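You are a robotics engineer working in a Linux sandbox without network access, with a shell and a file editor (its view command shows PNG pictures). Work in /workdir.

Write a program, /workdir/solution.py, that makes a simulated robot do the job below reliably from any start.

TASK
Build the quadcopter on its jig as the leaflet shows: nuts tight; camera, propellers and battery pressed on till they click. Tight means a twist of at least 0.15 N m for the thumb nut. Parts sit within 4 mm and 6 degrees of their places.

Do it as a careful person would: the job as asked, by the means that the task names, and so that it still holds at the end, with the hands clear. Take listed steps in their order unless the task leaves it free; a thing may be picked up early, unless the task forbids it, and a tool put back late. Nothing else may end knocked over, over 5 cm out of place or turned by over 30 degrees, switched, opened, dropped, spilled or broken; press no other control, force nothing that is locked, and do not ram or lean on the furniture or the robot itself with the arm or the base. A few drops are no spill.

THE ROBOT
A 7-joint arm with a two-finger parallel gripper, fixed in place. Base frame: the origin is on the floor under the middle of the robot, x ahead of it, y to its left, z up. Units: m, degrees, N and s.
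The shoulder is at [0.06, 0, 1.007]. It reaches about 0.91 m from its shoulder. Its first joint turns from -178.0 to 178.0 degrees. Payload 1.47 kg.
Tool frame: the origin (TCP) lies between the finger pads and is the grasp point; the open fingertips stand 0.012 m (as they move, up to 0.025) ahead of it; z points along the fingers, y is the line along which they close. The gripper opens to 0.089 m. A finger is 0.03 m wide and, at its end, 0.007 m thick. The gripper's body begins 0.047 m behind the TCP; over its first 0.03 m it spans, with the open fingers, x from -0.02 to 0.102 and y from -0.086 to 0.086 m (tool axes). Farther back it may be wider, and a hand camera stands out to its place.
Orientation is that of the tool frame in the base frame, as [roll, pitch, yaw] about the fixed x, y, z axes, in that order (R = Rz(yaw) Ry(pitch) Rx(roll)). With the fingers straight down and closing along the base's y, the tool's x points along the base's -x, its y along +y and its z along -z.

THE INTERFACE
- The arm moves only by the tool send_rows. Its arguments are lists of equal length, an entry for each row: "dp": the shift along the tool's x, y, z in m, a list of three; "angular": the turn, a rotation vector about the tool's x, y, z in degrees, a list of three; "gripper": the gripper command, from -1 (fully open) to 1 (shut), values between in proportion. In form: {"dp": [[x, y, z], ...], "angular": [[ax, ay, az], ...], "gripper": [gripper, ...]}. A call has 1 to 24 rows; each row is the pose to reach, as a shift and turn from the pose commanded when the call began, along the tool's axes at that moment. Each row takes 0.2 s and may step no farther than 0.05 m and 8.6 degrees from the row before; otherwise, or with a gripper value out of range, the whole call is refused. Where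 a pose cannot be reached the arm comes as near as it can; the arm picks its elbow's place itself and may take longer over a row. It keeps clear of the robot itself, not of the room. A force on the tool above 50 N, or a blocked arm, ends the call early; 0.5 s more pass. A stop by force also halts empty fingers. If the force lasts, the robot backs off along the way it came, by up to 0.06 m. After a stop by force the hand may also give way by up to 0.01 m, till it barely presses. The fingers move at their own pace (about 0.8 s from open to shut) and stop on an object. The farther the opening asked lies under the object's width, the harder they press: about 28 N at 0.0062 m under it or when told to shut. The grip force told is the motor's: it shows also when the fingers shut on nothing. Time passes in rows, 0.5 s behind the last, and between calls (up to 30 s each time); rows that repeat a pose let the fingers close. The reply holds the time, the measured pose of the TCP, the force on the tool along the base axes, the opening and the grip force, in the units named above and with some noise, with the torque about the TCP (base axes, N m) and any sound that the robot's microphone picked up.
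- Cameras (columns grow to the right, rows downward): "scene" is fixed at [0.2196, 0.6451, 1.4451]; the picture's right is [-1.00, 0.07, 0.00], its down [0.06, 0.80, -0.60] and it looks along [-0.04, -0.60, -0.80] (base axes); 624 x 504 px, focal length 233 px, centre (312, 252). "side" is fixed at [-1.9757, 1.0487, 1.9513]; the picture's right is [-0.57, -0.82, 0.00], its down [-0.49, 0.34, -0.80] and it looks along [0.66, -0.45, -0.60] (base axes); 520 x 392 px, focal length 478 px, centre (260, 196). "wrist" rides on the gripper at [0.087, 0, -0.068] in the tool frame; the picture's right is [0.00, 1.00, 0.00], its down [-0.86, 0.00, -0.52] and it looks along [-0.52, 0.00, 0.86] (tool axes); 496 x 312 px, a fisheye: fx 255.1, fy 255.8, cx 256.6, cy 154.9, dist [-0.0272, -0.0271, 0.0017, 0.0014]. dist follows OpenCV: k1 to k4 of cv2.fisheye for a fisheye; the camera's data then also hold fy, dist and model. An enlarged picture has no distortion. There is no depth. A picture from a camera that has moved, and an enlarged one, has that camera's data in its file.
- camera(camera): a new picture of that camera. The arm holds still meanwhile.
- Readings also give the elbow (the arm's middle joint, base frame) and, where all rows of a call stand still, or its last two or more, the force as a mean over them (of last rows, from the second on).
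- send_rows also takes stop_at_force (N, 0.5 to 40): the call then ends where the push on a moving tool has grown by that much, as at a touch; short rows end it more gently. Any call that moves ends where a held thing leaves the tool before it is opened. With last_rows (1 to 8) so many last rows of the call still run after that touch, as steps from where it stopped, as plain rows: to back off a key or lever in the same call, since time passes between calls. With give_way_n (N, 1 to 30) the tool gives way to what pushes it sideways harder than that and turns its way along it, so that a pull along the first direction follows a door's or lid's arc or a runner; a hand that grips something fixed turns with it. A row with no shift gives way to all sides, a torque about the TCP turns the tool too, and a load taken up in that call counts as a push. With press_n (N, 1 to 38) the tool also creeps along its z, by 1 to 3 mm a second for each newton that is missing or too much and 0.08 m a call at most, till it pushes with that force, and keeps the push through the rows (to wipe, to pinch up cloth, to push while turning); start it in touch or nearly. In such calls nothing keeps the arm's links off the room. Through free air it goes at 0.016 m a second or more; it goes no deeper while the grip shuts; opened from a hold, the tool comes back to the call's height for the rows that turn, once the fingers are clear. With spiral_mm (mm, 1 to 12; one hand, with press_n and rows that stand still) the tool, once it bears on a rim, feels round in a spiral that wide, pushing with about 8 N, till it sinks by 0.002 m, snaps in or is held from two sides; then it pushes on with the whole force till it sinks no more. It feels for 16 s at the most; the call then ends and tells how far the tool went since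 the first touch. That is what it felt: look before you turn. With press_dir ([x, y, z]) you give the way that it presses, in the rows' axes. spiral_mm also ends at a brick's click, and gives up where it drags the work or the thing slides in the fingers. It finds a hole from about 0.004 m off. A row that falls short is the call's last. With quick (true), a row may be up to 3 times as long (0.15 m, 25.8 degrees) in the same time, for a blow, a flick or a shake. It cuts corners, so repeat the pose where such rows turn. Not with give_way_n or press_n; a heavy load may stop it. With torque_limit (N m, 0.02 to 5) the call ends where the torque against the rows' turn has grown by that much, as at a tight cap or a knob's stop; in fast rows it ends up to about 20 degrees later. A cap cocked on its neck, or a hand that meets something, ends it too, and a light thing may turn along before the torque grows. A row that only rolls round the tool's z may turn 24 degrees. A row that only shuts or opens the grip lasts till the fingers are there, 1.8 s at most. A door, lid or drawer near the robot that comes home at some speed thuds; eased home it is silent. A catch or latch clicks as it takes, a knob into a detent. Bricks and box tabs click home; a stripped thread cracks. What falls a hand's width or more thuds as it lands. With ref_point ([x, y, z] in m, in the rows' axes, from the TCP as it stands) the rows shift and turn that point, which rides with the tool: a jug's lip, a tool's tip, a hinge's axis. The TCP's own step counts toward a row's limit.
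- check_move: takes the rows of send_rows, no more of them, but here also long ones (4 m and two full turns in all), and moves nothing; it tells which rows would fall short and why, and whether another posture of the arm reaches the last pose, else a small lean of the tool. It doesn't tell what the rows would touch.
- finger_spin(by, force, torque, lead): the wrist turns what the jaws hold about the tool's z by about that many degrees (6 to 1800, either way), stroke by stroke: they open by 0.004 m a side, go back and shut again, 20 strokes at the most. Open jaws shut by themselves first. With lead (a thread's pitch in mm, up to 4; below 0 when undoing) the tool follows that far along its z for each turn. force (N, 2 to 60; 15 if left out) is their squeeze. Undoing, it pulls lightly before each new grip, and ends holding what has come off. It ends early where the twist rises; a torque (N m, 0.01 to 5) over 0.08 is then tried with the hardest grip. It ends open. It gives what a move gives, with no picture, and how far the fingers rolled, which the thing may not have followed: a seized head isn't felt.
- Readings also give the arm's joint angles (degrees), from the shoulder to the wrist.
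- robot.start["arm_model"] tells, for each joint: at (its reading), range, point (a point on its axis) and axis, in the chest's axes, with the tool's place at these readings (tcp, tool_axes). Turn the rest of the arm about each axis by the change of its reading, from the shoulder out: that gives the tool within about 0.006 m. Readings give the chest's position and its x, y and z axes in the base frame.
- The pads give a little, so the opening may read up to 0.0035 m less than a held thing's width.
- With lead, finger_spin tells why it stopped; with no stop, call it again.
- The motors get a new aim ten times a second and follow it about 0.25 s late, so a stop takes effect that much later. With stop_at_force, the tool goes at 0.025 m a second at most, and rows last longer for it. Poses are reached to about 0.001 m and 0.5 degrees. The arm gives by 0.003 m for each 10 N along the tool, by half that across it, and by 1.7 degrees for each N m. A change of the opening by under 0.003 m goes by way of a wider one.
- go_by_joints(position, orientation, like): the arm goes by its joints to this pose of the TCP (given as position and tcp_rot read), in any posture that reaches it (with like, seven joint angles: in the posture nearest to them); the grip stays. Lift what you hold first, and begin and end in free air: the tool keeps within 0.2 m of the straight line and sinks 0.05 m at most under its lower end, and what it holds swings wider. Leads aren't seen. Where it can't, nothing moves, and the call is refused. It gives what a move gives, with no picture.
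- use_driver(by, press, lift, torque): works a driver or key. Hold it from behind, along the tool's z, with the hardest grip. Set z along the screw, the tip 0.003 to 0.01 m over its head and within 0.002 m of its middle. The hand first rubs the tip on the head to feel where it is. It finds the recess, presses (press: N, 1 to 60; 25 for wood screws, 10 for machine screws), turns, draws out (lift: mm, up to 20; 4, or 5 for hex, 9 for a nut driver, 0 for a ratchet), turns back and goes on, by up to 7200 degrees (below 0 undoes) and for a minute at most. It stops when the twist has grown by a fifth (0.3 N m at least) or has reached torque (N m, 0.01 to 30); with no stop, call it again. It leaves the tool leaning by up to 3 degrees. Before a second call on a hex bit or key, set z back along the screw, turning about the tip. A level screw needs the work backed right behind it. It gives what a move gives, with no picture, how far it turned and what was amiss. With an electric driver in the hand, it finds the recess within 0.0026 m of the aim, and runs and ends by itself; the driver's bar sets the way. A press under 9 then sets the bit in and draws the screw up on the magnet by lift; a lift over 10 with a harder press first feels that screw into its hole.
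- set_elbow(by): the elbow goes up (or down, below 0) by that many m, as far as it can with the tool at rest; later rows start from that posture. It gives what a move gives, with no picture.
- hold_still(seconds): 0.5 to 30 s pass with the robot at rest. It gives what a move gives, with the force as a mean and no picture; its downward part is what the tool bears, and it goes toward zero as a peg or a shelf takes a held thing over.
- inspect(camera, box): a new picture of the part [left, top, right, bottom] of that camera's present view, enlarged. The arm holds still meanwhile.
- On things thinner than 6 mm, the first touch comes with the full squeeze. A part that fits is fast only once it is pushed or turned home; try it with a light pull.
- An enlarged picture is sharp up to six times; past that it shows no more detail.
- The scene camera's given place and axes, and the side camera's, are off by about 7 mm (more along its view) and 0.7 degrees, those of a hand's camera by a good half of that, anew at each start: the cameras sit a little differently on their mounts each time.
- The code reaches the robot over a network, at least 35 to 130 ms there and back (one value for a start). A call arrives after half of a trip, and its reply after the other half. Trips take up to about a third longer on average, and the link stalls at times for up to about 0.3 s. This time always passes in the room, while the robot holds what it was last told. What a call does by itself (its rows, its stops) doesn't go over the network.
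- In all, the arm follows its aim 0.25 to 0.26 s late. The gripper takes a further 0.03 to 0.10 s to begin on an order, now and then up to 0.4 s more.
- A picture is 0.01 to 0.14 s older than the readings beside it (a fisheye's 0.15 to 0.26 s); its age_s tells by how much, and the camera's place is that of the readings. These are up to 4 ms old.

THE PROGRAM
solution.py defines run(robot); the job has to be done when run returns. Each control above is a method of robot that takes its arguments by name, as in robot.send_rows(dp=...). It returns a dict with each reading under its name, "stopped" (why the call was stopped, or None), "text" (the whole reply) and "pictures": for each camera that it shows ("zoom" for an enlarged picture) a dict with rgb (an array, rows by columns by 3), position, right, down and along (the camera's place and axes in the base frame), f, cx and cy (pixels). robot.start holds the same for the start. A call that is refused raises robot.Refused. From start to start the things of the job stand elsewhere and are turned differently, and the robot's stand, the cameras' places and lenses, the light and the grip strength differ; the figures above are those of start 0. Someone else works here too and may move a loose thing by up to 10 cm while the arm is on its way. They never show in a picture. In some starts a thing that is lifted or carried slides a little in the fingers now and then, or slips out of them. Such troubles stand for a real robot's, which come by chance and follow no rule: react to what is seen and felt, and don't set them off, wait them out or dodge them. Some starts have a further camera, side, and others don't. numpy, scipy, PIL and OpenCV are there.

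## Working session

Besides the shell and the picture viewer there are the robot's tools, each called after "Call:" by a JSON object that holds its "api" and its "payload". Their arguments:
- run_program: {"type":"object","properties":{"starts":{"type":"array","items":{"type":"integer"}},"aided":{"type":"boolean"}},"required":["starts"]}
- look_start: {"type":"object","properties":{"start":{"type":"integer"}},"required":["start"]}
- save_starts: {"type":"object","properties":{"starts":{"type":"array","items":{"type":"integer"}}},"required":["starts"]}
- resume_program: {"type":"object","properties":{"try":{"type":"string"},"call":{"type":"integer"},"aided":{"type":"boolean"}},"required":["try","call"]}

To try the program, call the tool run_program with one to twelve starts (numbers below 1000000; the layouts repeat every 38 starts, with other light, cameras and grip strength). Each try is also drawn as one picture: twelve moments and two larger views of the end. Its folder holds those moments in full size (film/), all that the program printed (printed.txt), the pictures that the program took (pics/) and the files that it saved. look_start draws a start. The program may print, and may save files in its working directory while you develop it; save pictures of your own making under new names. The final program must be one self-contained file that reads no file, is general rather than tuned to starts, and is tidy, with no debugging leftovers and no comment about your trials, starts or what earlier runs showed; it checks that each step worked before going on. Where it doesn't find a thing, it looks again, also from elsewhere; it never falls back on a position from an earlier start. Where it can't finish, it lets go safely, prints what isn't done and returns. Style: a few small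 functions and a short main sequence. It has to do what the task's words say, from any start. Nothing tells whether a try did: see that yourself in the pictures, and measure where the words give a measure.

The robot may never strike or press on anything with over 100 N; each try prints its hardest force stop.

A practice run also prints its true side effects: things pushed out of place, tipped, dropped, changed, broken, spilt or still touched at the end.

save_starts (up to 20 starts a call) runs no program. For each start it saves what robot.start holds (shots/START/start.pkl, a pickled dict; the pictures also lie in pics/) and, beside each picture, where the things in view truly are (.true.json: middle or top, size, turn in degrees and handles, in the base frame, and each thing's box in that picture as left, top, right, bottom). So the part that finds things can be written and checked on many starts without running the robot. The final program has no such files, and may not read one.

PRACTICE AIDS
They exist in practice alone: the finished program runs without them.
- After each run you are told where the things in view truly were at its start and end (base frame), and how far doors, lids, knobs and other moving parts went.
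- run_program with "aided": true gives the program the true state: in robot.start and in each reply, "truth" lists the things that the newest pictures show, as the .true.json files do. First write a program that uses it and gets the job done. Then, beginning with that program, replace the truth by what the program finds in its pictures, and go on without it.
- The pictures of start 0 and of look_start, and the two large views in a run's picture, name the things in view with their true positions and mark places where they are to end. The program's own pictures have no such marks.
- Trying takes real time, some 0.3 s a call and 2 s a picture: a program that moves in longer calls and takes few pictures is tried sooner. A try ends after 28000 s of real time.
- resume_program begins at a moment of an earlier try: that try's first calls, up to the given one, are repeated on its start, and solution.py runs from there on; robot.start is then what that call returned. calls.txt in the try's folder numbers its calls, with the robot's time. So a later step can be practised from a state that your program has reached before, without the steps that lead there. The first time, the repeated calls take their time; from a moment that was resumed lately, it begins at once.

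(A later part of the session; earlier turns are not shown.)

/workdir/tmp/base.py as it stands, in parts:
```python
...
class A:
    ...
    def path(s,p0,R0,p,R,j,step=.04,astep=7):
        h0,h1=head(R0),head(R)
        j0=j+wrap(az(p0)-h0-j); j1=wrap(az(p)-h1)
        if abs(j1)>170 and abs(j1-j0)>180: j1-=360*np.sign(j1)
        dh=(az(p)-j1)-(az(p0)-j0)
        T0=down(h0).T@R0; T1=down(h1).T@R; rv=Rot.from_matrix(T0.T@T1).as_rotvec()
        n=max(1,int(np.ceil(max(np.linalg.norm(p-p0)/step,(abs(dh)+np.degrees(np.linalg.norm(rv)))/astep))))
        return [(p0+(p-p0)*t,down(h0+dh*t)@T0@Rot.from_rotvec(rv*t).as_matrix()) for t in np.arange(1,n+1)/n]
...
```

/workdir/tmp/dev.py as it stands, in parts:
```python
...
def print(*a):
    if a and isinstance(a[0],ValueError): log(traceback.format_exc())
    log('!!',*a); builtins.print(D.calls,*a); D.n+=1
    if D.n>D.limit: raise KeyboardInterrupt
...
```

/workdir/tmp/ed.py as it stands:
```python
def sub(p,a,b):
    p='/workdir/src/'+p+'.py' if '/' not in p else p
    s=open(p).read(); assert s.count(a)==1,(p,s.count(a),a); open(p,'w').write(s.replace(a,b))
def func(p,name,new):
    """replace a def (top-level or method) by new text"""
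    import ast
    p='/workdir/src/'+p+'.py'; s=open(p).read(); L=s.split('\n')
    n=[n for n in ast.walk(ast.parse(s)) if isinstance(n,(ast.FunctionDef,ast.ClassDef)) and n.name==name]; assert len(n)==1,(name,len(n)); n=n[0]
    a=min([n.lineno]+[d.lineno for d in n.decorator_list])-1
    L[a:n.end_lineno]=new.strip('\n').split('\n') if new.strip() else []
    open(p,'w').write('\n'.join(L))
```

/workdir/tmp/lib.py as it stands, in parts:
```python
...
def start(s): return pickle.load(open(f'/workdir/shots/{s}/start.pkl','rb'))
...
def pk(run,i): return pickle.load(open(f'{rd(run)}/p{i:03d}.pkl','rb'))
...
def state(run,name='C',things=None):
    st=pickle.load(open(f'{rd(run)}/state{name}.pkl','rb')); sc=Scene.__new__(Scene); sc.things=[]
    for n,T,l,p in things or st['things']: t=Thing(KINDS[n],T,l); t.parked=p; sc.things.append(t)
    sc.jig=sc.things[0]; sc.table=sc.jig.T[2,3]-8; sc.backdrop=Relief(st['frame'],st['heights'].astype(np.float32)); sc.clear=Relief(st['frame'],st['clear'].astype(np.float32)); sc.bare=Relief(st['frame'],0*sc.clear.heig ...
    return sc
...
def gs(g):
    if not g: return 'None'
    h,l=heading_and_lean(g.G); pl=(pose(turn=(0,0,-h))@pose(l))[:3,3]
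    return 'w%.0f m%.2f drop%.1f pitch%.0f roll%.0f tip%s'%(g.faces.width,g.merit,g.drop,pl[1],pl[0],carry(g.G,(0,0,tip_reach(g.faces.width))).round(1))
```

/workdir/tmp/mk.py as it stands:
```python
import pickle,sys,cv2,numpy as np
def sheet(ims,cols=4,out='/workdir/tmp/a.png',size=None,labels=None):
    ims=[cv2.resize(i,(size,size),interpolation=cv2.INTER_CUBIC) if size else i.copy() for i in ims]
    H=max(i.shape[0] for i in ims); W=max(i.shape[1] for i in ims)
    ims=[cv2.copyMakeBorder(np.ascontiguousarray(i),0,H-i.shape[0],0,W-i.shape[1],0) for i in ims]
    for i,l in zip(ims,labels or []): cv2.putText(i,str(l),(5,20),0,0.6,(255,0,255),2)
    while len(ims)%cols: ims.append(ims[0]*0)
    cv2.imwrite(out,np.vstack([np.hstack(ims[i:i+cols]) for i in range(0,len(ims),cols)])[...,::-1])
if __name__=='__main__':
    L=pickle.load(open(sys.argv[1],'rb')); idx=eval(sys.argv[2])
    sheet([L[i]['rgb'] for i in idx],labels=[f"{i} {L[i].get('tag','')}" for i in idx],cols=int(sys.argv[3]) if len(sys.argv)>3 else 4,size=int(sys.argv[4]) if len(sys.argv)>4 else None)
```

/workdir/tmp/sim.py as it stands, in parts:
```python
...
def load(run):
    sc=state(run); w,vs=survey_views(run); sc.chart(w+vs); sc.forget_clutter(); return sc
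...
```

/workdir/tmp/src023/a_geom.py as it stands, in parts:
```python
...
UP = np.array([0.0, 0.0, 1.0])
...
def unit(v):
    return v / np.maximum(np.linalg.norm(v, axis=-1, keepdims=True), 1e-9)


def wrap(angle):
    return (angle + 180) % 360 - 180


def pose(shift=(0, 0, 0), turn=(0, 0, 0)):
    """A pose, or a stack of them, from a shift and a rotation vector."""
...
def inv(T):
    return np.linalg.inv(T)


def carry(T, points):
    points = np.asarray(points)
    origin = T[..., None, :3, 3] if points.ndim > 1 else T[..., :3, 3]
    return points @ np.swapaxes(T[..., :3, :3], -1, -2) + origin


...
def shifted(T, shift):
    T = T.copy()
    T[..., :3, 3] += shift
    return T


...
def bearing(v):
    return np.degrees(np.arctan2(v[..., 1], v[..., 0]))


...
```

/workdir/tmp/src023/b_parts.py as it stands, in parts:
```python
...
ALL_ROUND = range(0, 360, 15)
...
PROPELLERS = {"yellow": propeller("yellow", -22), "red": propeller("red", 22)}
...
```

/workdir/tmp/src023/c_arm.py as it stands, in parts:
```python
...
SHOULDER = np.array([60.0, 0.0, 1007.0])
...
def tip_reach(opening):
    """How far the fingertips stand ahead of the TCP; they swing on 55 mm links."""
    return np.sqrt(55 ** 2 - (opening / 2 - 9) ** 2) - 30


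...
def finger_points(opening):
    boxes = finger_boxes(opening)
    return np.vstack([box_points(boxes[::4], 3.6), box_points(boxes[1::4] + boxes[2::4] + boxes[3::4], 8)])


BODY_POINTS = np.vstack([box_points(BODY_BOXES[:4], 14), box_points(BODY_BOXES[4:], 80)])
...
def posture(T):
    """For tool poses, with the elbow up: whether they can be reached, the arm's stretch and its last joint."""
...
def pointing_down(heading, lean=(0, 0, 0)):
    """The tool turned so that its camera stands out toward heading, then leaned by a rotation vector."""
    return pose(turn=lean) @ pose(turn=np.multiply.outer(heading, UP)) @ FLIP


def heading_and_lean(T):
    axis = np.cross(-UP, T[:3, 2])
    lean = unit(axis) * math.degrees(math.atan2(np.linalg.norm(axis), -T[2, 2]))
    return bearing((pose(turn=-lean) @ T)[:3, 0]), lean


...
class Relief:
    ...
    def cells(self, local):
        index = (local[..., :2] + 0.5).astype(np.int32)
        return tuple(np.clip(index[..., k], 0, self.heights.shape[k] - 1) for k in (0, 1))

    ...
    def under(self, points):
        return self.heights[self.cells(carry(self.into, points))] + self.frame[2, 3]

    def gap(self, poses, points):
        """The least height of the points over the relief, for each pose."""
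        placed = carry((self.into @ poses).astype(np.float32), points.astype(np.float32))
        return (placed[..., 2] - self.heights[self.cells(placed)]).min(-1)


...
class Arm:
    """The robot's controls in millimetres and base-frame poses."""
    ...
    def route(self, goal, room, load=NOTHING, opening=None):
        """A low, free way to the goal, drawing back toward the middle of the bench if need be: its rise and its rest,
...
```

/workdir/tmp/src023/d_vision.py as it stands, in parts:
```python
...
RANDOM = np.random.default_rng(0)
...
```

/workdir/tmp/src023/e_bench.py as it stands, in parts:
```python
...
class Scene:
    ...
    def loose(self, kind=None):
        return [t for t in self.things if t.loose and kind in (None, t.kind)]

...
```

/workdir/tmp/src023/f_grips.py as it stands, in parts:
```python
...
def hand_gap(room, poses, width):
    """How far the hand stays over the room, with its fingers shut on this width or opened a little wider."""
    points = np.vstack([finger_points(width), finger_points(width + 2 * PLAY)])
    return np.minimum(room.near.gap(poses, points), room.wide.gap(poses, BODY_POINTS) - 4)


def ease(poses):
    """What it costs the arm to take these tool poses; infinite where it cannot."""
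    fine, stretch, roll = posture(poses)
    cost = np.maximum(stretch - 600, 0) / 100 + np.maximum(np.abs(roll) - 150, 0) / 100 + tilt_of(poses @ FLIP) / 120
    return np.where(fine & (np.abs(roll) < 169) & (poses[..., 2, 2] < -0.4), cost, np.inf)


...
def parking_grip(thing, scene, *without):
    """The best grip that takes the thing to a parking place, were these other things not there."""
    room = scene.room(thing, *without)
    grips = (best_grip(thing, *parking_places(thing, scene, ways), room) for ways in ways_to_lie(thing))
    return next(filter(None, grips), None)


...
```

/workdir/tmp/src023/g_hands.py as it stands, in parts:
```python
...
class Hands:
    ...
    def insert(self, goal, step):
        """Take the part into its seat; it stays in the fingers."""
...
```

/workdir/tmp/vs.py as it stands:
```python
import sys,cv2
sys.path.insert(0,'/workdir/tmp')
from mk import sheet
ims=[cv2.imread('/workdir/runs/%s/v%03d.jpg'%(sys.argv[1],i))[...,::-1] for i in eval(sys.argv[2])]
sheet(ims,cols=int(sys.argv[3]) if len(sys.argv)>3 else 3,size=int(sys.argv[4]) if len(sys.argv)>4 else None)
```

```bash
cd /workdir; for s in 20 21 22 23 24 25 26 27 84 85; do echo "== $s"; tmp/lg 023_start$s 150 | grep -E '!!|TIGHT|SHOVE|final nut|end picture|END|CLEAR|UNFOLD' | cut -c1-130 | grep -v 'cannot get'; done; tmp/lg 023_start26 170 | sed -n '/STEP 14/,$p' | head -70
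```

```text
== 20
   4    6.5 UNFOLD [49.9, -22.7, 0.7, 127.4, 0.3, 75.3, -129.5] [31.2, -22.6, 16.2, 121.6, 6.3, 52.1, 0.1]
  56   89.0 ==== CLEAR ['bottom plate fit0.99 at[-40. 150.  32.] t1 ', 'yellow motor arm fit0.95 at[ 88. -81.  15.] t0 ', 'red mot
 237  416.1 !! the red motor arm slipped out of the fingers
 343  587.5 !! the clamp plate slipped out of the fingers
 740 1289.7 TIGHT False
 763 1327.0 TIGHT False
 774 1341.5 TIGHT True
 945 1630.1 final nut [ 0.18  0.7  -0.57] [-0.  0.  0.] 
 949 1636.4 final nut [-0.27  0.68 -1.  ] [-0.  0.  0.] 
 953 1643.7 end picture 201
 953 1643.7 end picture 202
 954 1645.3 END real 2177 cpu 79
== 21
   4    6.0 UNFOLD [42.2, 1.9, 1.7, 101.0, -0.1, 77.2, -136.1] [25.1, -10.8, 16.6, 112.8, 5.3, 49.6, -5.2]
  61   92.7 ==== CLEAR ['sleeve fit1.04 at[62. 57. 11.] t0 ', 'bottom plate fit0.95 at[-126.   79.   22.] t11 ', 'red motor arm fi
  76  140.3 !! the sleeve slipped out of the fingers
 703 1200.4 TIGHT False
 726 1239.6 TIGHT False
 737 1253.5 TIGHT True
 830 1403.1 !! the yellow propeller slipped out of the fingers
 891 1505.4 UNFOLD [152.8, 27.3, -131.5, 134.5, 34.3, 61.6, 107.6] [44.0, 14.5, 0.8, 81.9, 0.0, 84.0, 0.2]
 913 1537.0 final nut [-0.27  0.45 -0.22] [-0. -0. -0.] 
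 917 1543.1 final nut [-0.27  0.52 -0.23] [-0. -0. -0.] 
 921 1549.1 end picture 196
 921 1549.1 end picture 197
 922 1550.7 END real 2040 cpu 83
== 22
   4    7.9 UNFOLD [69.2, -35.5, -33.8, 122.0, -18.8, 88.7, -138.9] [17.8, -21.4, 15.7, 121.2, 13.6, 52.7, -16.8]
  62   95.0 ==== CLEAR ['red motor arm fit0.92 at[  71. -127.   13.] t0 '] missing []
 596 1011.2 TIGHT False
 619 1047.3 TIGHT False
 630 1061.3 TIGHT True
 640 1078.5 !! the yellow propeller has moved
 830 1388.0 final nut [-0.42 -0.37 -0.76] [-0.  0.  0.] 
 834 1393.6 final nut [-0.04 -1.01 -1.07] [-0.  0.  0.] 
 838 1399.2 end picture 177
 838 1399.2 end picture 178
 839 1400.7 END real 1922 cpu 73
== 23
   4    6.1 UNFOLD [39.3, -10.1, -5.3, 111.6, -1.0, 78.4, -145.7] [23.8, -20.4, 10.9, 118.0, 10.4, 54.9, -14.2]
  62   92.1 ==== CLEAR ['bottom plate fit0.99 at[-66. 160.  32.] t1 ', 'sleeve fit1.04 at[-79. -18.  13.] t1 ', 'yellow motor arm 
 137  234.4 !! the yellow motor arm has moved
 405  671.9 !! there is no free way for the arm
 698 1167.3 TIGHT False
 722 1205.6 TIGHT False
 733 1219.2 TIGHT True
 888 1476.5 final nut [ 0.48 -0.92 -0.46] [-0. -0. -0.] 
 892 1482.7 final nut [ 0.07 -0.7  -0.95] [-0. -0. -0.] 
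 896 1489.8 end picture 189
 896 1489.8 end picture 190
 897 1491.3 END real 1962 cpu 82
== 24
   4    6.4 UNFOLD [68.2, -13.0, -0.9, 127.0, -0.2, 66.0, -112.6] [30.7, -32.1, 10.1, 129.4, 9.2, 54.7, -7.5]
  59   89.1 ==== CLEAR ['bottom plate fit1.01 at[-103. -158.   24.] t13 ', 'yellow propeller fit1.02 at[-104.  -60.   -0.] t27 '] 
  93  171.4 !! there is no free way for the arm
 685 1178.7 TIGHT False
 708 1215.4 TIGHT False
 719 1229.2 TIGHT True
 866 1470.7 final nut [-0.27 -0.78 -0.3 ] [-0.  0.  0.] 
 870 1476.8 final nut [-0.41 -0.06 -1.01] [-0.  0.  0.] 
 874 1483.9 end picture 170
 874 1483.9 end picture 171
 875 1485.4 END real 2023 cpu 74
== 25
   4    7.0 UNFOLD [84.8, -40.6, -58.5, 117.5, -33.7, 87.2, -144.4] [10.9, -18.1, 19.4, 118.6, 7.4, 50.3, -2.5]
  62   93.3 ==== CLEAR ['yellow motor arm fit0.92 at[   3. -103.   15.] t14 ', 'red propeller fit1.06 at[23. 46.  5.] t1 ', 'clamp
 694 1137.5 !! no thumb nut was found
 767 1246.7 !! the thumb nut slid in the fingers
 861 1402.0 TIGHT False
 884 1439.2 TIGHT False
 895 1452.3 TIGHT True
 932 1517.6 !! the red propeller has moved
1088 1778.8 final nut [ 0.05 -0.28 -0.61] [ 0. -0. -0.] 
1092 1785.3 final nut [ 0.18  0.28 -1.05] [ 0. -0. -0.] 
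1096 1792.4 end picture 277
1096 1792.4 end picture 278
1097 1794.1 END real 2194 cpu 104
== 26
   4    7.6 UNFOLD [93.5, -22.3, 0.2, 135.8, 0.1, 66.6, -86.3] [62.7, -18.2, -8.7, 117.9, -8.7, 52.8, 12.4]
  58   91.9 ==== CLEAR ['bottom plate fit1.01 at[-120.    5.   22.] t6 ', 'red motor arm fit0.94 at[120. -37.  14.] t3 '] missing 
 112  206.3 !! the yellow motor arm has moved
 484  805.5 !! the thumb nut slid in the fingers
 646 1086.7 TIGHT False
 669 1123.3 TIGHT False
 680 1137.5 TIGHT True
 733 1227.1 !! the red propeller slipped out of the fingers
 807 1350.7 UNFOLD [175.3, 35.2, -111.8, 159.5, 36.5, 18.7, 17.0] [52.9, 4.6, -2.4, 94.4, 0.1, 81.4, 0.1]
 821 1378.0 UNFOLD [115.2, -15.9, -71.2, 118.1, -3.8, 64.0, 105.8] [54.0, 4.1, -3.9, 95.2, 0.7, 80.8, -0.5]
 833 1401.2 UNFOLD [113.3, -16.0, -69.2, 118.4, -3.6, 64.3, 105.7] [51.2, 4.2, -0.7, 95.0, -0.1, 81.1, 0.2]
 845 1423.0 UNFOLD [112.9, -15.2, -69.1, 118.4, -2.9, 64.1, 105.3] [51.0, 4.1, -0.6, 95.1, 0.0, 80.9, 0.0]
 857 1446.2 UNFOLD [112.5, -14.8, -68.8, 118.2, -2.6, 64.2, 105.0] [51.5, 4.0, -1.2, 95.2, 0.2, 80.8, -0.1]
 869 1469.5 UNFOLD [114.7, -16.9, -70.4, 118.3, -4.8, 64.1, 106.8] [53.7, 3.9, -3.4, 95.5, 0.3, 80.5, -0.2]
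 881 1491.6 UNFOLD [113.9, -16.1, -70.0, 118.5, -3.9, 63.7, 105.9] [53.8, 4.0, -3.8, 95.4, 0.6, 80.6, -0.5]
 893 1513.2 UNFOLD [113.5, -14.8, -69.9, 118.1, -2.5, 63.9, 104.9] [50.2, 4.1, 0.3, 95.2, 0.0, 80.7, 0.0]
 905 1534.7 UNFOLD [118.5, -13.1, -75.1, 115.5, -1.0, 67.9, 89.2] [54.0, 4.1, -3.8, 95.0, 0.3, 81.0, -0.3]
 917 1556.5 UNFOLD [113.8, -14.5, -70.4, 117.9, -2.3, 64.2, 104.7] [51.6, 4.0, -1.2, 95.3, 0.1, 80.8, -0.1]
 929 1580.2 UNFOLD [114.1, -15.7, -70.2, 118.1, -3.6, 64.0, 105.5] [57.1, 4.1, -7.0, 95.3, 0.6, 80.6, -0.5]
 943 1604.9 END real 2060 cpu 109
== 27
   4    7.3 UNFOLD [96.7, -1.6, 0.5, 103.1, 0.0, 78.4, -82.9] [31.4, -33.3, 8.8, 129.0, 8.8, 56.0, -8.2]
  64   98.9 ==== CLEAR ['bottom plate fit1.01 at[-77. 159.  32.] t0 ', 'thumb nut fit0.96 at[-22.  72.   6.] t4 ', 'red propeller 
 368  606.0 !! the camera slipped out of the fingers
 627 1038.1 TIGHT False
 650 1074.8 TIGHT False
 661 1088.4 TIGHT True
 820 1348.5 final nut [-0.59  0.5  -0.82] [0. 0. 0.] 
 824 1354.5 final nut [ 0.09  0.24 -0.96] [0. 0. 0.] 
 828 1361.6 end picture 176
 828 1361.6 end picture 177
 829 1363.3 END real 1870 cpu 75
== 84
   4    6.0 UNFOLD [53.9, -7.2, 0.8, 105.9, 0.1, 81.4, -125.3] [30.9, -31.1, 17.3, 128.8, 9.2, 53.2, -0.3]
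  63   94.3 ==== CLEAR ['bottom plate fit1.01 at[-129.  -22.   20.] t6 ', 'red propeller fit1.06 at[  1. -72.   4.] t1 ', 'red pro
 617 1058.9 TIGHT False
 640 1096.8 TIGHT False
 651 1110.7 TIGHT True
 765 1302.4 !! there is no free way for the arm
 803 1361.2 final nut [ 0.29  0.43 -0.4 ] [-0. -0.  0.] 
 807 1367.8 final nut [ 0.74  0.7  -0.02] [-0. -0.  0.] 
 811 1374.2 end picture 170
 811 1374.2 end picture 171
 812 1375.8 END real 1837 cpu 75
== 85
   4    6.8 UNFOLD [87.3, -34.5, -65.7, 104.3, -31.2, 91.3, -154.8] [14.1, -22.9, 17.8, 124.9, 16.7, 50.6, -20.5]
  61   93.2 ==== CLEAR ['red propeller fit1.04 at[106.  41.   5.] t16 '] missing ['yellow motor arm']
 170  292.2 !! the red motor arm has moved
 737 1263.8 TIGHT False
 760 1301.6 TIGHT False
 771 1315.4 TIGHT True
 847 1437.2 !! the yellow propeller does not go into its seat
 985 1658.5 final nut [-0.54 -0.46 -0.74] [-0.  0. -0.] 
 989 1664.8 final nut [-0.87  0.18 -0.59] [-0.  0. -0.] 
 993 1671.6 end picture 218
 993 1671.6 end picture 219
 994 1673.4 END real 2245 cpu 91
 680 1137.5 ==== STEP 14 yellow propeller real 1580 cpu 62 mem 495
 684 1143.0 check yellow motor arm True 0.73 0.73 [ 0.08 -2.22 -0.25] [ 0.  -0.  -1.5] 142 
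 688 1151.1 find yellow propeller fit1.05 at[-264. -296.   -3.] t0  [143, 144]
 688 1151.1 !! the fingers cannot get at the yellow propeller
 694 1163.0 check yellow motor arm True 0.73 0.73 [-0.36 -0.17  0.37] [-0.  -0.   0.1] 146 
 698 1170.7 find yellow propeller fit1.03 at[ 182. -351.   -3.] t14  [147, 148]
 698 1170.7 pick yellow propeller w14 m0.83 drop0.0 pitch6 roll0 tip[-0.1  0.   3.3] to [-68. -74.  35.]
 700 1173.4 confirm True 149 [-0.12 -0.1   0.12] [-0.5  0.1 -0. ]
 703 1178.9    left 0.3
 707 1185.7 held 150 0.81  | 0.84 d[-0.6  0.2 -0.5] r[-0.2  0.9 -0.1] | 0.84 d[-1.   0.3 -0.2] r[ 2.1  0.8 -0.6] 
 712 1193.5    left 2.9
 712 1193.5 lowered True 1.7
 712 1193.5 inserted [-0.41 -0.32  1.74] [-0.  -0.  -0.1]
 713 1195.3    left 5.4
 717 1199.4 BUILT yellow propeller [ 0. -0.  0.] [ 0. -0. -0.] 
 717 1199.4 ==== STEP 15 red propeller real 1658 cpu 67 mem 495
 721 1204.7 check red motor arm True 0.70 0.70 [ 1.2   0.71 -0.02] [-0.  -0.   0.7] 152 
 725 1212.2 find red propeller fit1.06 at[ -48. -383.    2.] t0  [153, 154]
 725 1212.2 pick red propeller w14 m0.92 drop0.0 pitch6 roll0 tip[-0.3  0.   1.8] to [-67.  76.  34.]
 727 1215.8 confirm True 155 [ 0.   -0.01  0.11] [ 0.7 -0.3  0. ]
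 730 1221.3    left 0.5
 733 1227.1 !! the red propeller slipped out of the fingers
 738 1233.2    + found red propeller fit1.06 at[ -55. -288.    3.] t2 
 738 1233.2 frame [0, 1, 2, 3, 4, 5, 6, 7, 8, 9, 10, 11, 12, 13, 14]
 742 1240.1 check red motor arm True 0.74 0.74 [-0.09 -0.02 -0.13] [-0.   0.  -0.1] 159 
 746 1247.7 find red propeller fit1.06 at[ 213. -205.   -4.] t1  [160, 161]
 746 1247.7 pick red propeller w14 m1.19 drop0.0 pitch0 roll0 tip[0.  0.  1.8] to [-67.  76.  34.]
 749 1254.8 confirm True 162 [ 0.04  0.09 -0.09] [ 0.5 -0.3 -0. ]
 752 1259.9    left -0.2
 757 1268.0 held 163 0.06  | 0.79 d[0. 0. 0.] r[-0.   1.  -0.1] | 0.80 d[-0.1 -0.   0.2] r[-1.4  1.   0. ] 
 762 1276.0    left 1.8
 762 1276.0 lowered True 0.6
 762 1276.0 inserted [-0.22  0.07  0.57] [-0.1 -0.2  0.1]
 765 1279.3 BUILT red propeller [-0.  0.  0.] [-0.  0. -0.] 
 765 1279.3 ==== STEP 16 red propeller real 1750 cpu 71 mem 495
 769 1285.3 check red motor arm True 0.74 0.74 [-0.94  0.95 -0.48] [0.  0.  0.7] 165 
 773 1292.8 find red propeller fit1.05 at[ -55. -288.    3.] t1  [166, 167]
 773 1292.8 pick red propeller w14 m1.19 drop0.0 pitch0 roll0 tip[0.  0.  1.8] to [ 68. -74.  35.]
 775 1295.4 confirm True 168 [-0.05  0.    0.01] [0.3 0.3 0.2]
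 778 1300.5    left -0.3
 783 1310.0 held 169 0.26  | 0.85 d[-0.2 -0.  -0.2] r[0.1 0.1 0.1] | 0.85 d[-0.3 -0.1 -0.1] r[1.  0.1 0. ] 
 788 1317.7    left 2.4
 788 1317.7 lowered True 1.1
 788 1317.7 inserted [0.26 0.12 1.12] [-0.3 -0.3 -0.3]
 791 1320.9 BUILT red propeller [0. 0. 0.] [0. 0. 0.] 
 791 1320.9 ==== STEP 17 yellow propeller real 1805 cpu 73 mem 495
 795 1328.1 check yellow motor arm True 0.69 0.68 [0.16 0.75 0.13] [-0.  -0.   0.2] 171 
 799 1336.1 find yellow propeller fit1.05 at[-264. -296.   -3.] t1  [172, 173]
 799 1336.1 !! the fingers cannot get at the yellow propeller
 807 1350.7 UNFOLD [175.3, 35.2, -111.8, 159.5, 36.5, 18.7, 17.0] [52.9, 4.6, -2.4, 94.4, 0.1, 81.4, 0.1]
 809 1355.0 check yellow motor arm True 0.73 0.74 [-0.09  0.07  0.32] [ 0.   0.  -0.1] 175 
 813 1361.8 find yellow propeller fit1.04 at[-264. -296.   -3.] t1  [176, 177]
 813 1361.8 !! the fingers cannot get at the yellow propeller
 817 1371.5 check yellow motor arm True 0.71 0.71 [ 0.08 -0.13  0.66] [0. 0. 0.] 179 
 821 1378.0 UNFOLD [115.2, -15.9, -71.2, 118.1, -3.8, 64.0, 105.8] [54.0, 4.1, -3.9, 95.2, 0.7, 80.8, -0.5]
 825 1383.5 find yellow propeller fit1.03 at[-263. -296.   -2.] t2  [180, 181]
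 825 1383.5 !! the fingers cannot get at the yellow propeller
 829 1393.1 check yellow motor arm True 0.73 0.73 [-0.1   0.14  0.31] [ 0.  0. -0.] 183 
 833 1401.2 UNFOLD [113.3, -16.0, -69.2, 118.4, -3.6, 64.3, 105.7] [51.2, 4.2, -0.7, 95.0, -0.1, 81.1, 0.2]
 837 1406.7 find yellow propeller fit1.05 at[-264. -296.   -3.] t1  [184, 185]
 837 1406.7 !! the fingers cannot get at the yellow propeller
 841 1416.4 check yellow motor arm True 0.72 0.72 [-0.03 -0.02  0.45] [0. 0. 0.] 187 
 845 1423.0 UNFOLD [112.9, -15.2, -69.1, 118.4, -2.9, 64.1, 105.3] [51.0, 4.1, -0.6, 95.1, 0.0, 80.9, 0.0]
 849 1428.5 find yellow propeller fit1.04 at[-264. -296.   -3.] t1  [188, 189]
 849 1428.5 !! the fingers cannot get at the yellow propeller
 853 1438.2 check yellow motor arm True 0.70 0.68 [0.25 0.2  0.79] [ 0.  0. -0.] 191 
 857 1446.2 UNFOLD [112.5, -14.8, -68.8, 118.2, -2.6, 64.2, 105.0] [51.5, 4.0, -1.2, 95.2, 0.2, 80.8, -0.1]
 861 1451.7 find yellow propeller fit1.04 at[-264. -296.   -2.] t2  [192, 193]
 861 1451.7 !! the fingers cannot get at the yellow propeller
 865 1461.5 check yellow motor arm True 0.72 0.71 [-0.39 -0.13  0.54] [0. 0. 0.] 195 
```

```bash
cd /workdir && cat > tmp/ends.py <<'E'
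import sys,re,glob,cv2; sys.path.insert(0,'/workdir/tmp')
from mk import sheet
ims=[]
for r in sorted(glob.glob('/workdir/runs/%s_start*'%sys.argv[1])):
    n=re.findall(r'end picture (\d+)',open(r+'/out.txt').read())
    if n:
        im=cv2.imread(r+'/v%03d.jpg'%int(n[-1]))[...,::-1].copy(); cv2.putText(im,r.split('start')[-1],(4,50),0,1,(255,0,0),2); ims.append(im)
sheet(ims,cols=5,size=380)
E
python tmp/ends.py 023; cp tmp/a.png tmp/b.png; cat > tmp/map.py <<'E'
import sys; sys.path.insert(0,'/workdir/tmp')
from lib import *
def draw(sc,tools=(),name='tmp/a.png'):
    room=sc.room(); h=room.near.heights; im=cv2.applyColorMap(np.clip(np.where(h<-100,0,40+h*1.5),0,255).astype(np.uint8),cv2.COLORMAP_JET)
    for T,c in zip(tools,((255,255,255),(0,0,0),(255,0,255))):
        for x,y in zip(*room.near.cells(carry(room.near.into@T,BODY_POINTS))): cv2.circle(im,(int(y),int(x)),2,c,-1)
    x,y=room.near.cells(carry(room.near.into,SHOULDER)); cv2.circle(im,(int(y),int(x)),9,(255,0,255),-1); cv2.imwrite(name,im)
if __name__=='__main__': draw(state(sys.argv[1],sys.argv[2]))
E
python tmp/map.py 023_start26 17; cp tmp/a.png tmp/c.png; python tmp/vs.py 023_start26 "[172,173]" 2 520
```

```text
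(no output)
```

View /workdir/tmp/b.png

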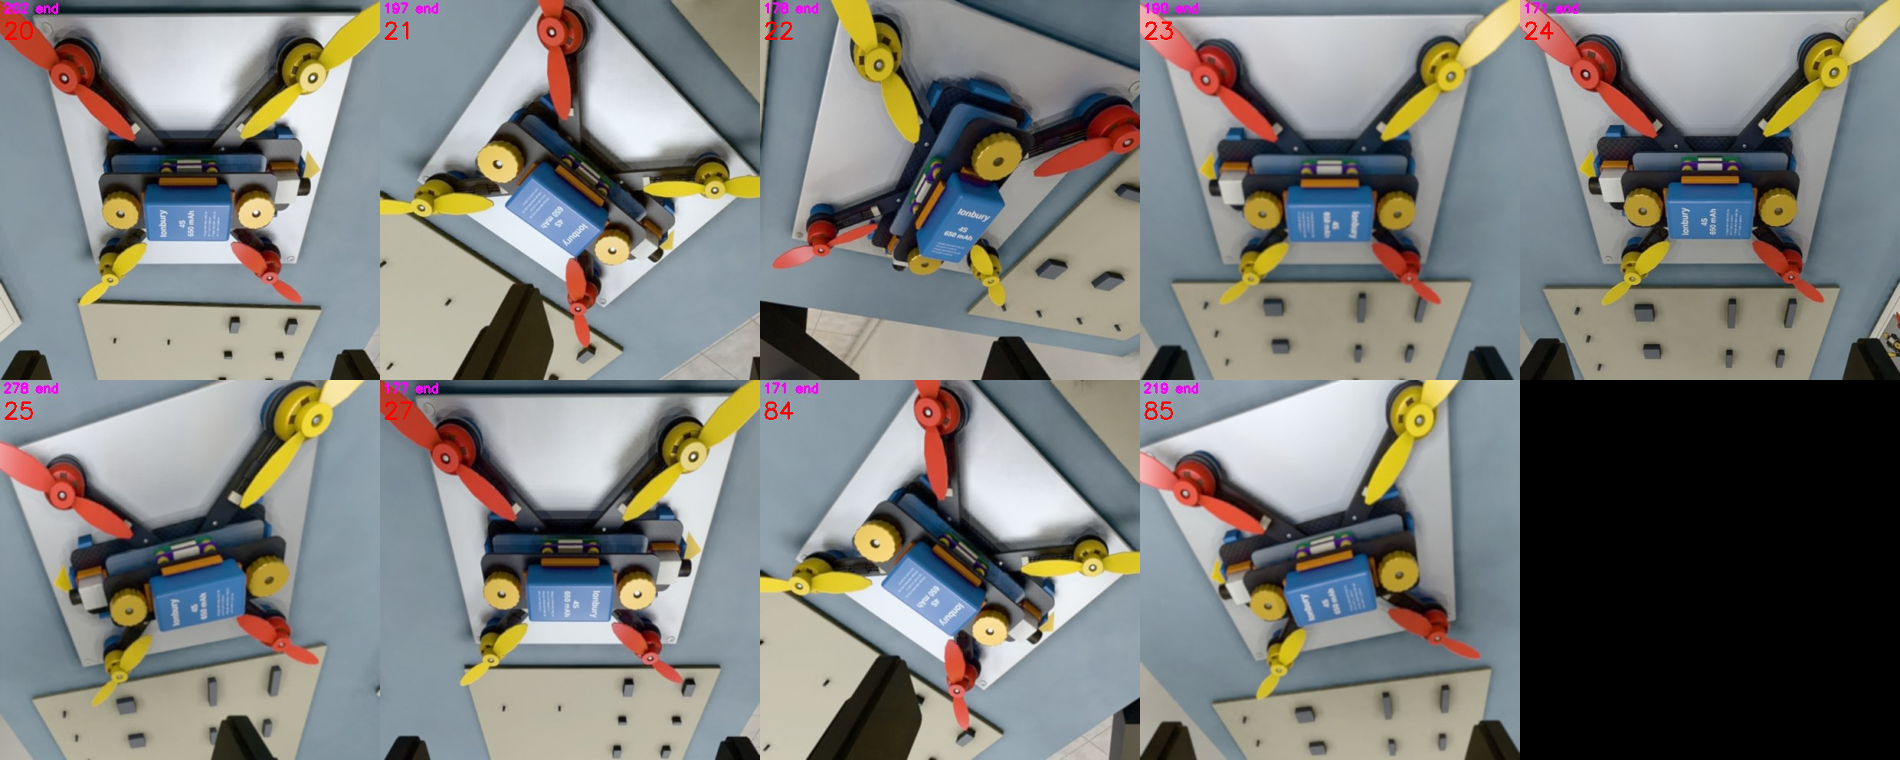

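View /workdir/tmp/c.png

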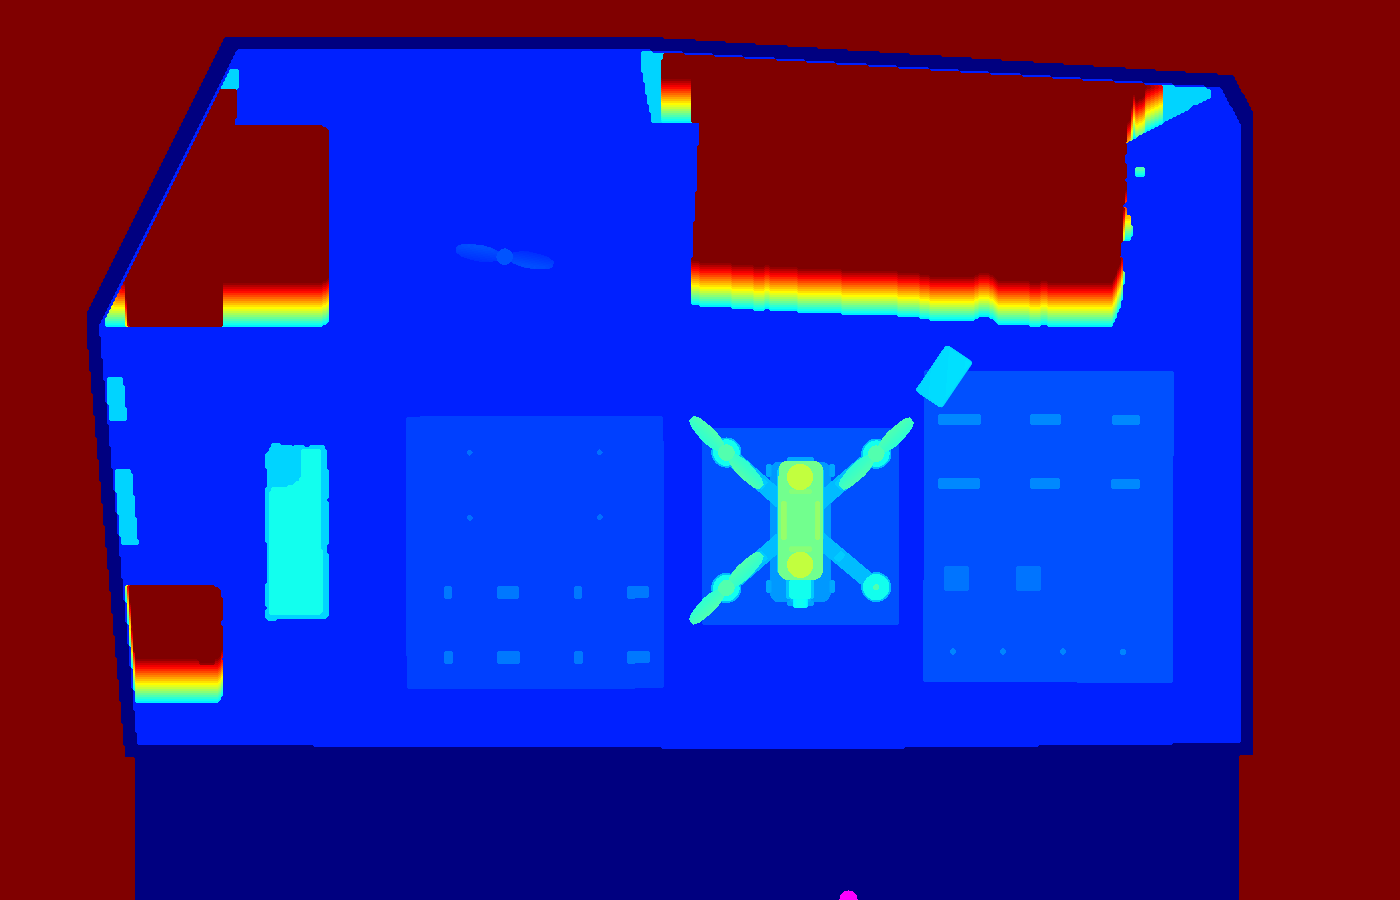

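View /workdir/tmp/a.png

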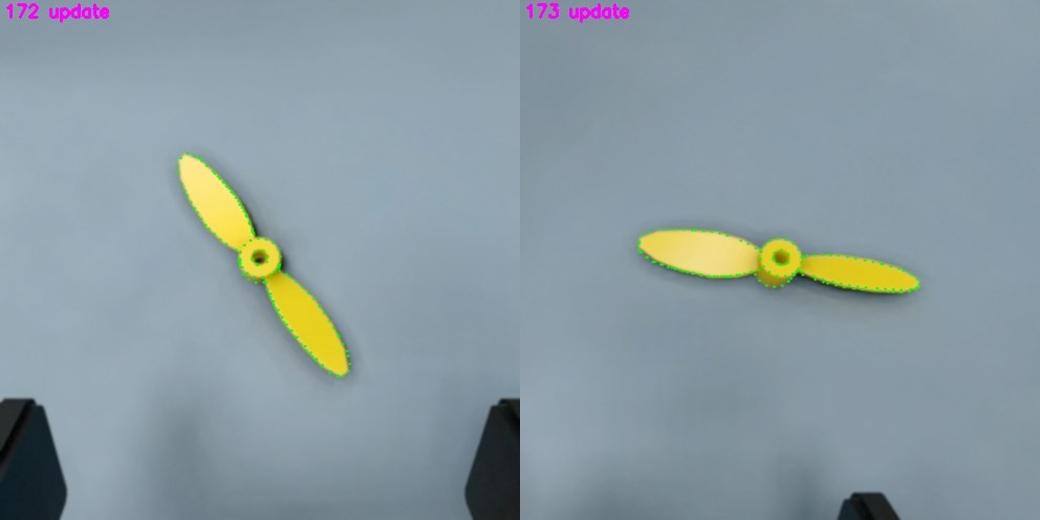

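```bash
cd /workdir && cat > tmp/sh.py <<'E'
import sys; sys.path.insert(0,'/workdir/tmp')
from lib import *
import collections
scene=state('023_start26','17'); thing=scene.loose(PROPELLERS['yellow'])[0]
print(thing.middle,np.linalg.norm((thing.middle-SHOULDER)[:2]),bearing(thing.middle-SHOULDER),bearing(thing.T[:3,0]))
room, crowded, tips = scene.room(thing), scene.room(), finger_points(0)
course, heading, lean, back = np.array(list(itertools.product(ALL_ROUND, ALL_ROUND[::2], (0, 15, 30, 45), (20, 32, 48, 70)))).T
ways = pose(turn=np.outer(course, UP))[:, :3, 0]
tools = pointing_down(heading, np.outer(lean, unit(np.cross(thing.middle - SHOULDER, UP))))
tools = shifted(tools, thing.middle - ways * back[:, None] - tools[:, :3, 2] * tip_reach(0))
costs = (ease(tools) + ease(shifted(tools, 66 * ways)) + np.abs(np.linalg.norm((thing.middle + 50 * ways - SHOULDER)[:, :2], axis=1) - 470) / 50)
print(np.isfinite(costs).sum()); C=collections.Counter()
for k in np.argsort(costs)[:np.isfinite(costs).sum()]:
    steps = np.outer(range(0, 67, 11), ways[k])
    a=room.near.gap(pose(steps[2:]) @ thing.T, thing.shape.skin).min()
    path = pose(steps) @ tools[k]
    path = shifted(path, (1.2 - room.near.gap(path, tips).min()) * UP)
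    C[(a>-2.5,crowded.near.gap(path[2], tips) < -1.2,hand_gap(crowded, path[0], 0) > -1,hand_gap(room, path, 0).min() > -1 , np.isfinite(ease(path)).all())]+=1
print(a,thing.T[:3,3],scene.table)
for k,v in C.items(): print(np.array(k).astype(int),v)
E
python tmp/sh.py; grep -h "SHOVE" runs/0[12]*/out.txt | cut -c1-200 | head
```

```text
[369.91 795.27 744.71] 853.523657582888 68.70940861616893 -50.6322571527462
0
 151  279.2 SHOVE red propeller fit1.03 at[111. -51.   0.] t28 TRUE d[ 0.3 -0.  -0.2] t28 [-66.   0.   0.] (np.float64(0.0), array([ 0., -0.,  0.]))
 705 1186.0 SHOVE red propeller fit1.06 at[-198. -242.   -4.] t0 TRUE d[-0.6  0.   0. ] t0 [ 33.   -57.16   0.  ] (np.float64(59.999999999999986), array([ 27.34, -12.34,   0.  ]))
 143  262.2 SHOVE yellow propeller fit1.05 at[-88. -78.   4.] t0 TRUE d[ 0.6  0.5 -0.9] t0 y-0 [-63.75  17.08   0.  ] (np.float64(119.99999999999999), array([ 0., -0.,  0.]))Traceback (most recent call last):
  File "/workdir/tmp/sh.py", line 19, in <module>
    print(a,thing.T[:3,3],scene.table)
          ^
NameError: name 'a' is not defined. Did you mean: 'at'?
```

```bash
cd /workdir && cat > tmp/rc.py <<'E'
import sys; sys.path.insert(0,'/workdir/tmp')
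from lib import *
for lean in (0,15,30,38,45,50,55,60,66):
    row=[]
    for r in (800,820,840,860,880,900):
        T=pointing_down(0,(0,-lean,0)); T=shifted(T,np.array([60+r,0,744])-T[:3,2]*25)
        f,s,ro=posture(T); row.append('%d %.0f'%(f,s))
    print(lean,row)
m=start(0)['arm_model']
print(m)
E
python tmp/rc.py
```

```text
0 ['0 724', '0 744', '0 764', '0 784', '0 804', '0 824']
15 ['0 657', '0 677', '0 697', '0 717', '0 737', '0 757']
30 ['1 602', '1 622', '0 642', '0 662', '0 681', '0 701']
38 ['0 581', '0 600', '1 620', '1 640', '0 660', '0 680']
45 ['0 662', '0 682', '0 607', '0 627', '0 646', '0 666']
50 ['0 641', '0 661', '0 681', '0 701', '0 640', '0 659']
55 ['0 623', '0 643', '0 662', '0 682', '0 702', '0 656']
60 ['0 606', '0 626', '0 646', '0 665', '0 685', '0 656']
66 ['0 588', '0 608', '0 628', '0 648', '0 668', '0 688']
{'at': [-99.65, -43.58, 60.25, 115.21, 36.76, 90.06, 132.09], 'range': [[-175.0, 175.0], [-116.0, 118.0], [-175.0, 175.0], [-3.0, 181.0], [-175.0, 175.0], [-95.0, 178.0], [-175.0, 175.0]], 'point': [[0.06, 0.0, 0.0], [0.06, 0.0, 0.0], [0.0939, 0.1991, 0.2122], [0.1356, 0.1729, 0.2302], [0.3997, -0.05, 0.2926], [0.3997, -0.05, 0.2926], [0.4507, -0.1064, 0.1956]], 'axis': [[0.0, 0.0, 1.0], [0.9859, -0.1676, 0.0], [0.1156, 0.6797, 0.7244], [0.5946, 0.5369, -0.5986], [0.6707, -0.7417, 0.001], [0.7417, 0.6707, -0.0001], [-0.0001, 0.0001, -1.0]], 'slides': [False, False, False, False, False, False, False], 'tcp': [0.4507, -0.1063, 0.0458], 'tool_axes': [[-1.0, -0.0005, 0.0001], [-0.0005, 1.0, 0.0001], [-0.0001, 0.0001, -1.0]]}
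```

```bash
cd /workdir && cat > tmp/e3.py <<'E'
import sys; sys.path.insert(0,'/workdir/tmp')
from ed import *
func('c_arm','posture','''
def posture(T):
    """For tool poses, with the elbow up: whether they can be reached, the arm's stretch and its last joint.
    The tool may come in line with the forearm only at the far end of its reach, leaning straight outward."""
    z = T[..., :3, 2]
    flange = T[..., :3, 3] - 246.8 * z - SHOULDER
    forearm = out = unit(flange * [1, 1, 0])
    side = np.cross(UP, out)
    outward = (np.sum(flange * out, -1) > 600) & (np.abs(np.sum(z * side, -1)) < 0.1)
    for _ in range(4):
        ahead = unit(np.where(outward[..., None], np.cross(z, side), forearm - z * np.sum(forearm * z, -1, keepdims=True)))
        wrist = flange - 76 * ahead
        stretch = np.linalg.norm(wrist, axis=-1)
        bend = np.arccos(np.clip((351.2 ** 2 + stretch ** 2 - 297.7 ** 2) / (702.4 * stretch), -1, 1))
        rise = (np.arcsin(wrist[..., 2] / stretch) - bend - 0.2225)[..., None]
        forearm = unit(wrist * [1, 1, 0]) * np.cos(rise) + UP * np.sin(rise)
    roll = np.degrees(np.arctan2(-np.sum(ahead * T[..., :3, 1], -1), np.sum(ahead * T[..., :3, 0], -1)))
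    bent = (np.sum(forearm * z, -1) < 0.975) & (np.sum(ahead * out, -1) > 0.2)
    return (stretch < 640) & (stretch > 150) & (bent | outward), stretch, roll
''')
func('f_grips','best_shove','''
def best_shove(thing, scene, count=6000):
    """A pose beside the thing for the shut fingers, and their way from there that shoves it over free ground, at best
    toward easier reach and through its middle; None without one."""
    room, crowded, tips = scene.room(thing), scene.room(), finger_points(0)
    ways = pose(turn=np.outer(RANDOM.uniform(0, 360, count), UP))[:, :3, 0]
    aims = thing.middle + (thing.skin - thing.middle)[RANDOM.integers(len(thing.skin), size=count)] * RANDOM.random((count, 1))
    starts = aims - ways * RANDOM.uniform(18, 70, (count, 1))
    tools = pointing_down(RANDOM.uniform(0, 360, count), RANDOM.uniform(0, 56, (count, 1)) * unit(np.cross(starts - SHOULDER, UP)))
    tools = shifted(tools, starts - tools[:, :3, 2] * tip_reach(0))
    costs = (ease(tools) + ease(shifted(tools, 66 * ways)) + np.abs(np.cross(aims - thing.middle, ways)[:, 2]) / 40
             + np.abs(np.linalg.norm((thing.middle + 50 * ways - SHOULDER)[:, :2], axis=1) - 470) / 50)
    for k in np.argsort(costs)[:np.isfinite(costs).sum()]:
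        steps = np.outer(range(0, 67, 11), ways[k])
        if (room.near.gap(pose(steps[2:]) @ thing.T, thing.shape.skin).min() < -2.5
                or scene.clear.under(thing.middle + steps[-1]) > scene.table + 1):
            continue
        path = pose(steps) @ tools[k]
        path = shifted(path, (1.2 - room.near.gap(path, tips).min()) * UP)
        if (crowded.near.gap(path[2], tips) < -1.2 and hand_gap(crowded, path[0], 0) > -1
                and hand_gap(room, path, 0).min() > -1 and np.isfinite(ease(path)).all()):
            return path[0], steps[-1]
    return None
''')
E
python tmp/e3.py; python tmp/rc.py | head -9; cat > tmp/sh.py <<'E'
import sys; sys.path.insert(0,'/workdir/tmp')
from lib import *
scene=state('023_start26','17'); thing=scene.loose(PROPELLERS['yellow'])[0]
arm=Arm.__new__(Arm); arm.T=pk('023_start26',173)['tool']; arm.opening=89; arm.wrist=posture(arm.T)[2]
print(gs(parking_grip(thing,scene)))
T0=thing.T.copy()
for d in (0,0,0,0,15,15,30,30):
    thing.T=shifted(T0,unit((T0[:3,3]-SHOULDER)*[1,1,0])*d)
    t=time.time(); s=best_shove(thing,scene)
    if not s: print(d,None); continue
    a,w=s; h,l=heading_and_lean(a)
    print(d,'%.1fs'%(time.time()-t),carry(inv(thing.T)@a,(0,0,25)),wrap(bearing(w)-bearing(thing.middle-SHOULDER)).round(),np.linalg.norm(l).round(),np.array(posture(a)),bool(arm.route(shifted(a,28*UP),scene.room(),opening=1)))
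E
python tmp/sh.py
python - <<'E'
import json,glob,numpy as np
for s in range(20):
    d=json.load(open(f'/workdir/shots/{s}/pics/000_scene.true.json')); tr=d['things'] if isinstance(d,dict) else d
    r=sorted([(round(float(np.hypot(x['centre'][0]-.06,x['centre'][1])),3),x['name'] if 'name' in x else '') for x in tr if 'centre' in x])[-2:]
    print(s,r)
E
```

```text
0 ['0 724', '0 744', '0 764', '0 784', '0 804', '0 824']
15 ['0 657', '0 677', '0 697', '0 717', '0 737', '0 757']
30 ['1 602', '1 622', '0 642', '0 662', '0 681', '0 701']
38 ['1 581', '1 600', '1 620', '1 640', '0 660', '0 680']
45 ['1 568', '1 587', '1 607', '1 627', '0 646', '0 666']
50 ['0 641', '1 582', '1 601', '1 620', '1 640', '0 659']
55 ['0 623', '0 643', '1 598', '1 617', '1 637', '0 656']
60 ['0 606', '0 626', '1 599', '1 618', '1 637', '0 656']
66 ['0 588', '0 608', '0 628', '1 622', '0 640', '0 659']
None
0 0.1s [-7.32 27.05 13.54] 167.0 51.0 [  1.   637.76  10.4 ] True
0 0.1s [ 7.6  26.16 12.8 ] 132.0 47.0 [  1.   633.85   7.88] True
0 0.1s [ 4.28 27.4  12.78] 143.0 47.0 [  1.   636.94  38.32] True
0 0.1s [ 9.31 30.47 13.37] 130.0 49.0 [  1.   634.39  36.83] True
15 0.1s [28.55 23.37 13.03] 129.0 48.0 [  1.   636.49 -10.18] True
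15 0.1s [-27.29  -1.58  14.19] -112.0 54.0 [  1.   635.5   24.18] True
30 0.1s [61.56  8.99 12.47] 82.0 44.0 [  1.   629.94 146.79] True
30 None
0 [(0.726, 'yellow propeller'), (0.736, 'red motor arm')]
1 [(0.691, 'top plate'), (0.723, 'red motor arm')]
2 [(0.69, 'top plate'), (0.758, 'red propeller')]
3 [(0.694, 'clamp plate'), (0.71, 'yellow motor arm')]
4 [(0.666, 'top plate'), (0.679, 'clamp plate')]
5 [(0.686, 'clamp plate'), (0.751, 'top plate')]
6 [(0.734, 'yellow motor arm'), (0.754, 'red propeller')]
7 [(0.779, 'yellow propeller'), (0.83, 'thumb nut')]
8 [(0.645, 'red motor arm'), (0.67, 'yellow propeller')]
9 [(0.737, 'red motor arm'), (0.76, 'yellow propeller')]
10 [(0.785, 'red propeller'), (0.788, 'thumb nut')]
11 [(0.798, 'yellow motor arm'), (0.852, 'red propeller')]
12 [(0.774, 'yellow motor arm'), (0.818, 'red propeller')]
13 [(0.714, 'top plate'), (0.726, 'thumb nut')]
14 [(0.592, 'top plate'), (0.627, 'red motor arm')]
15 [(0.681, 'top plate'), (0.683, 'yellow propeller')]
16 [(0.786, 'yellow propeller'), (0.788, 'yellow motor arm')]
17 [(0.663, 'top plate'), (0.677, 'clamp plate')]
18 [(0.61, 'top plate'), (0.696, 'yellow propeller')]
19 [(0.585, 'top plate'), (0.67, 'clamp plate')]
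```

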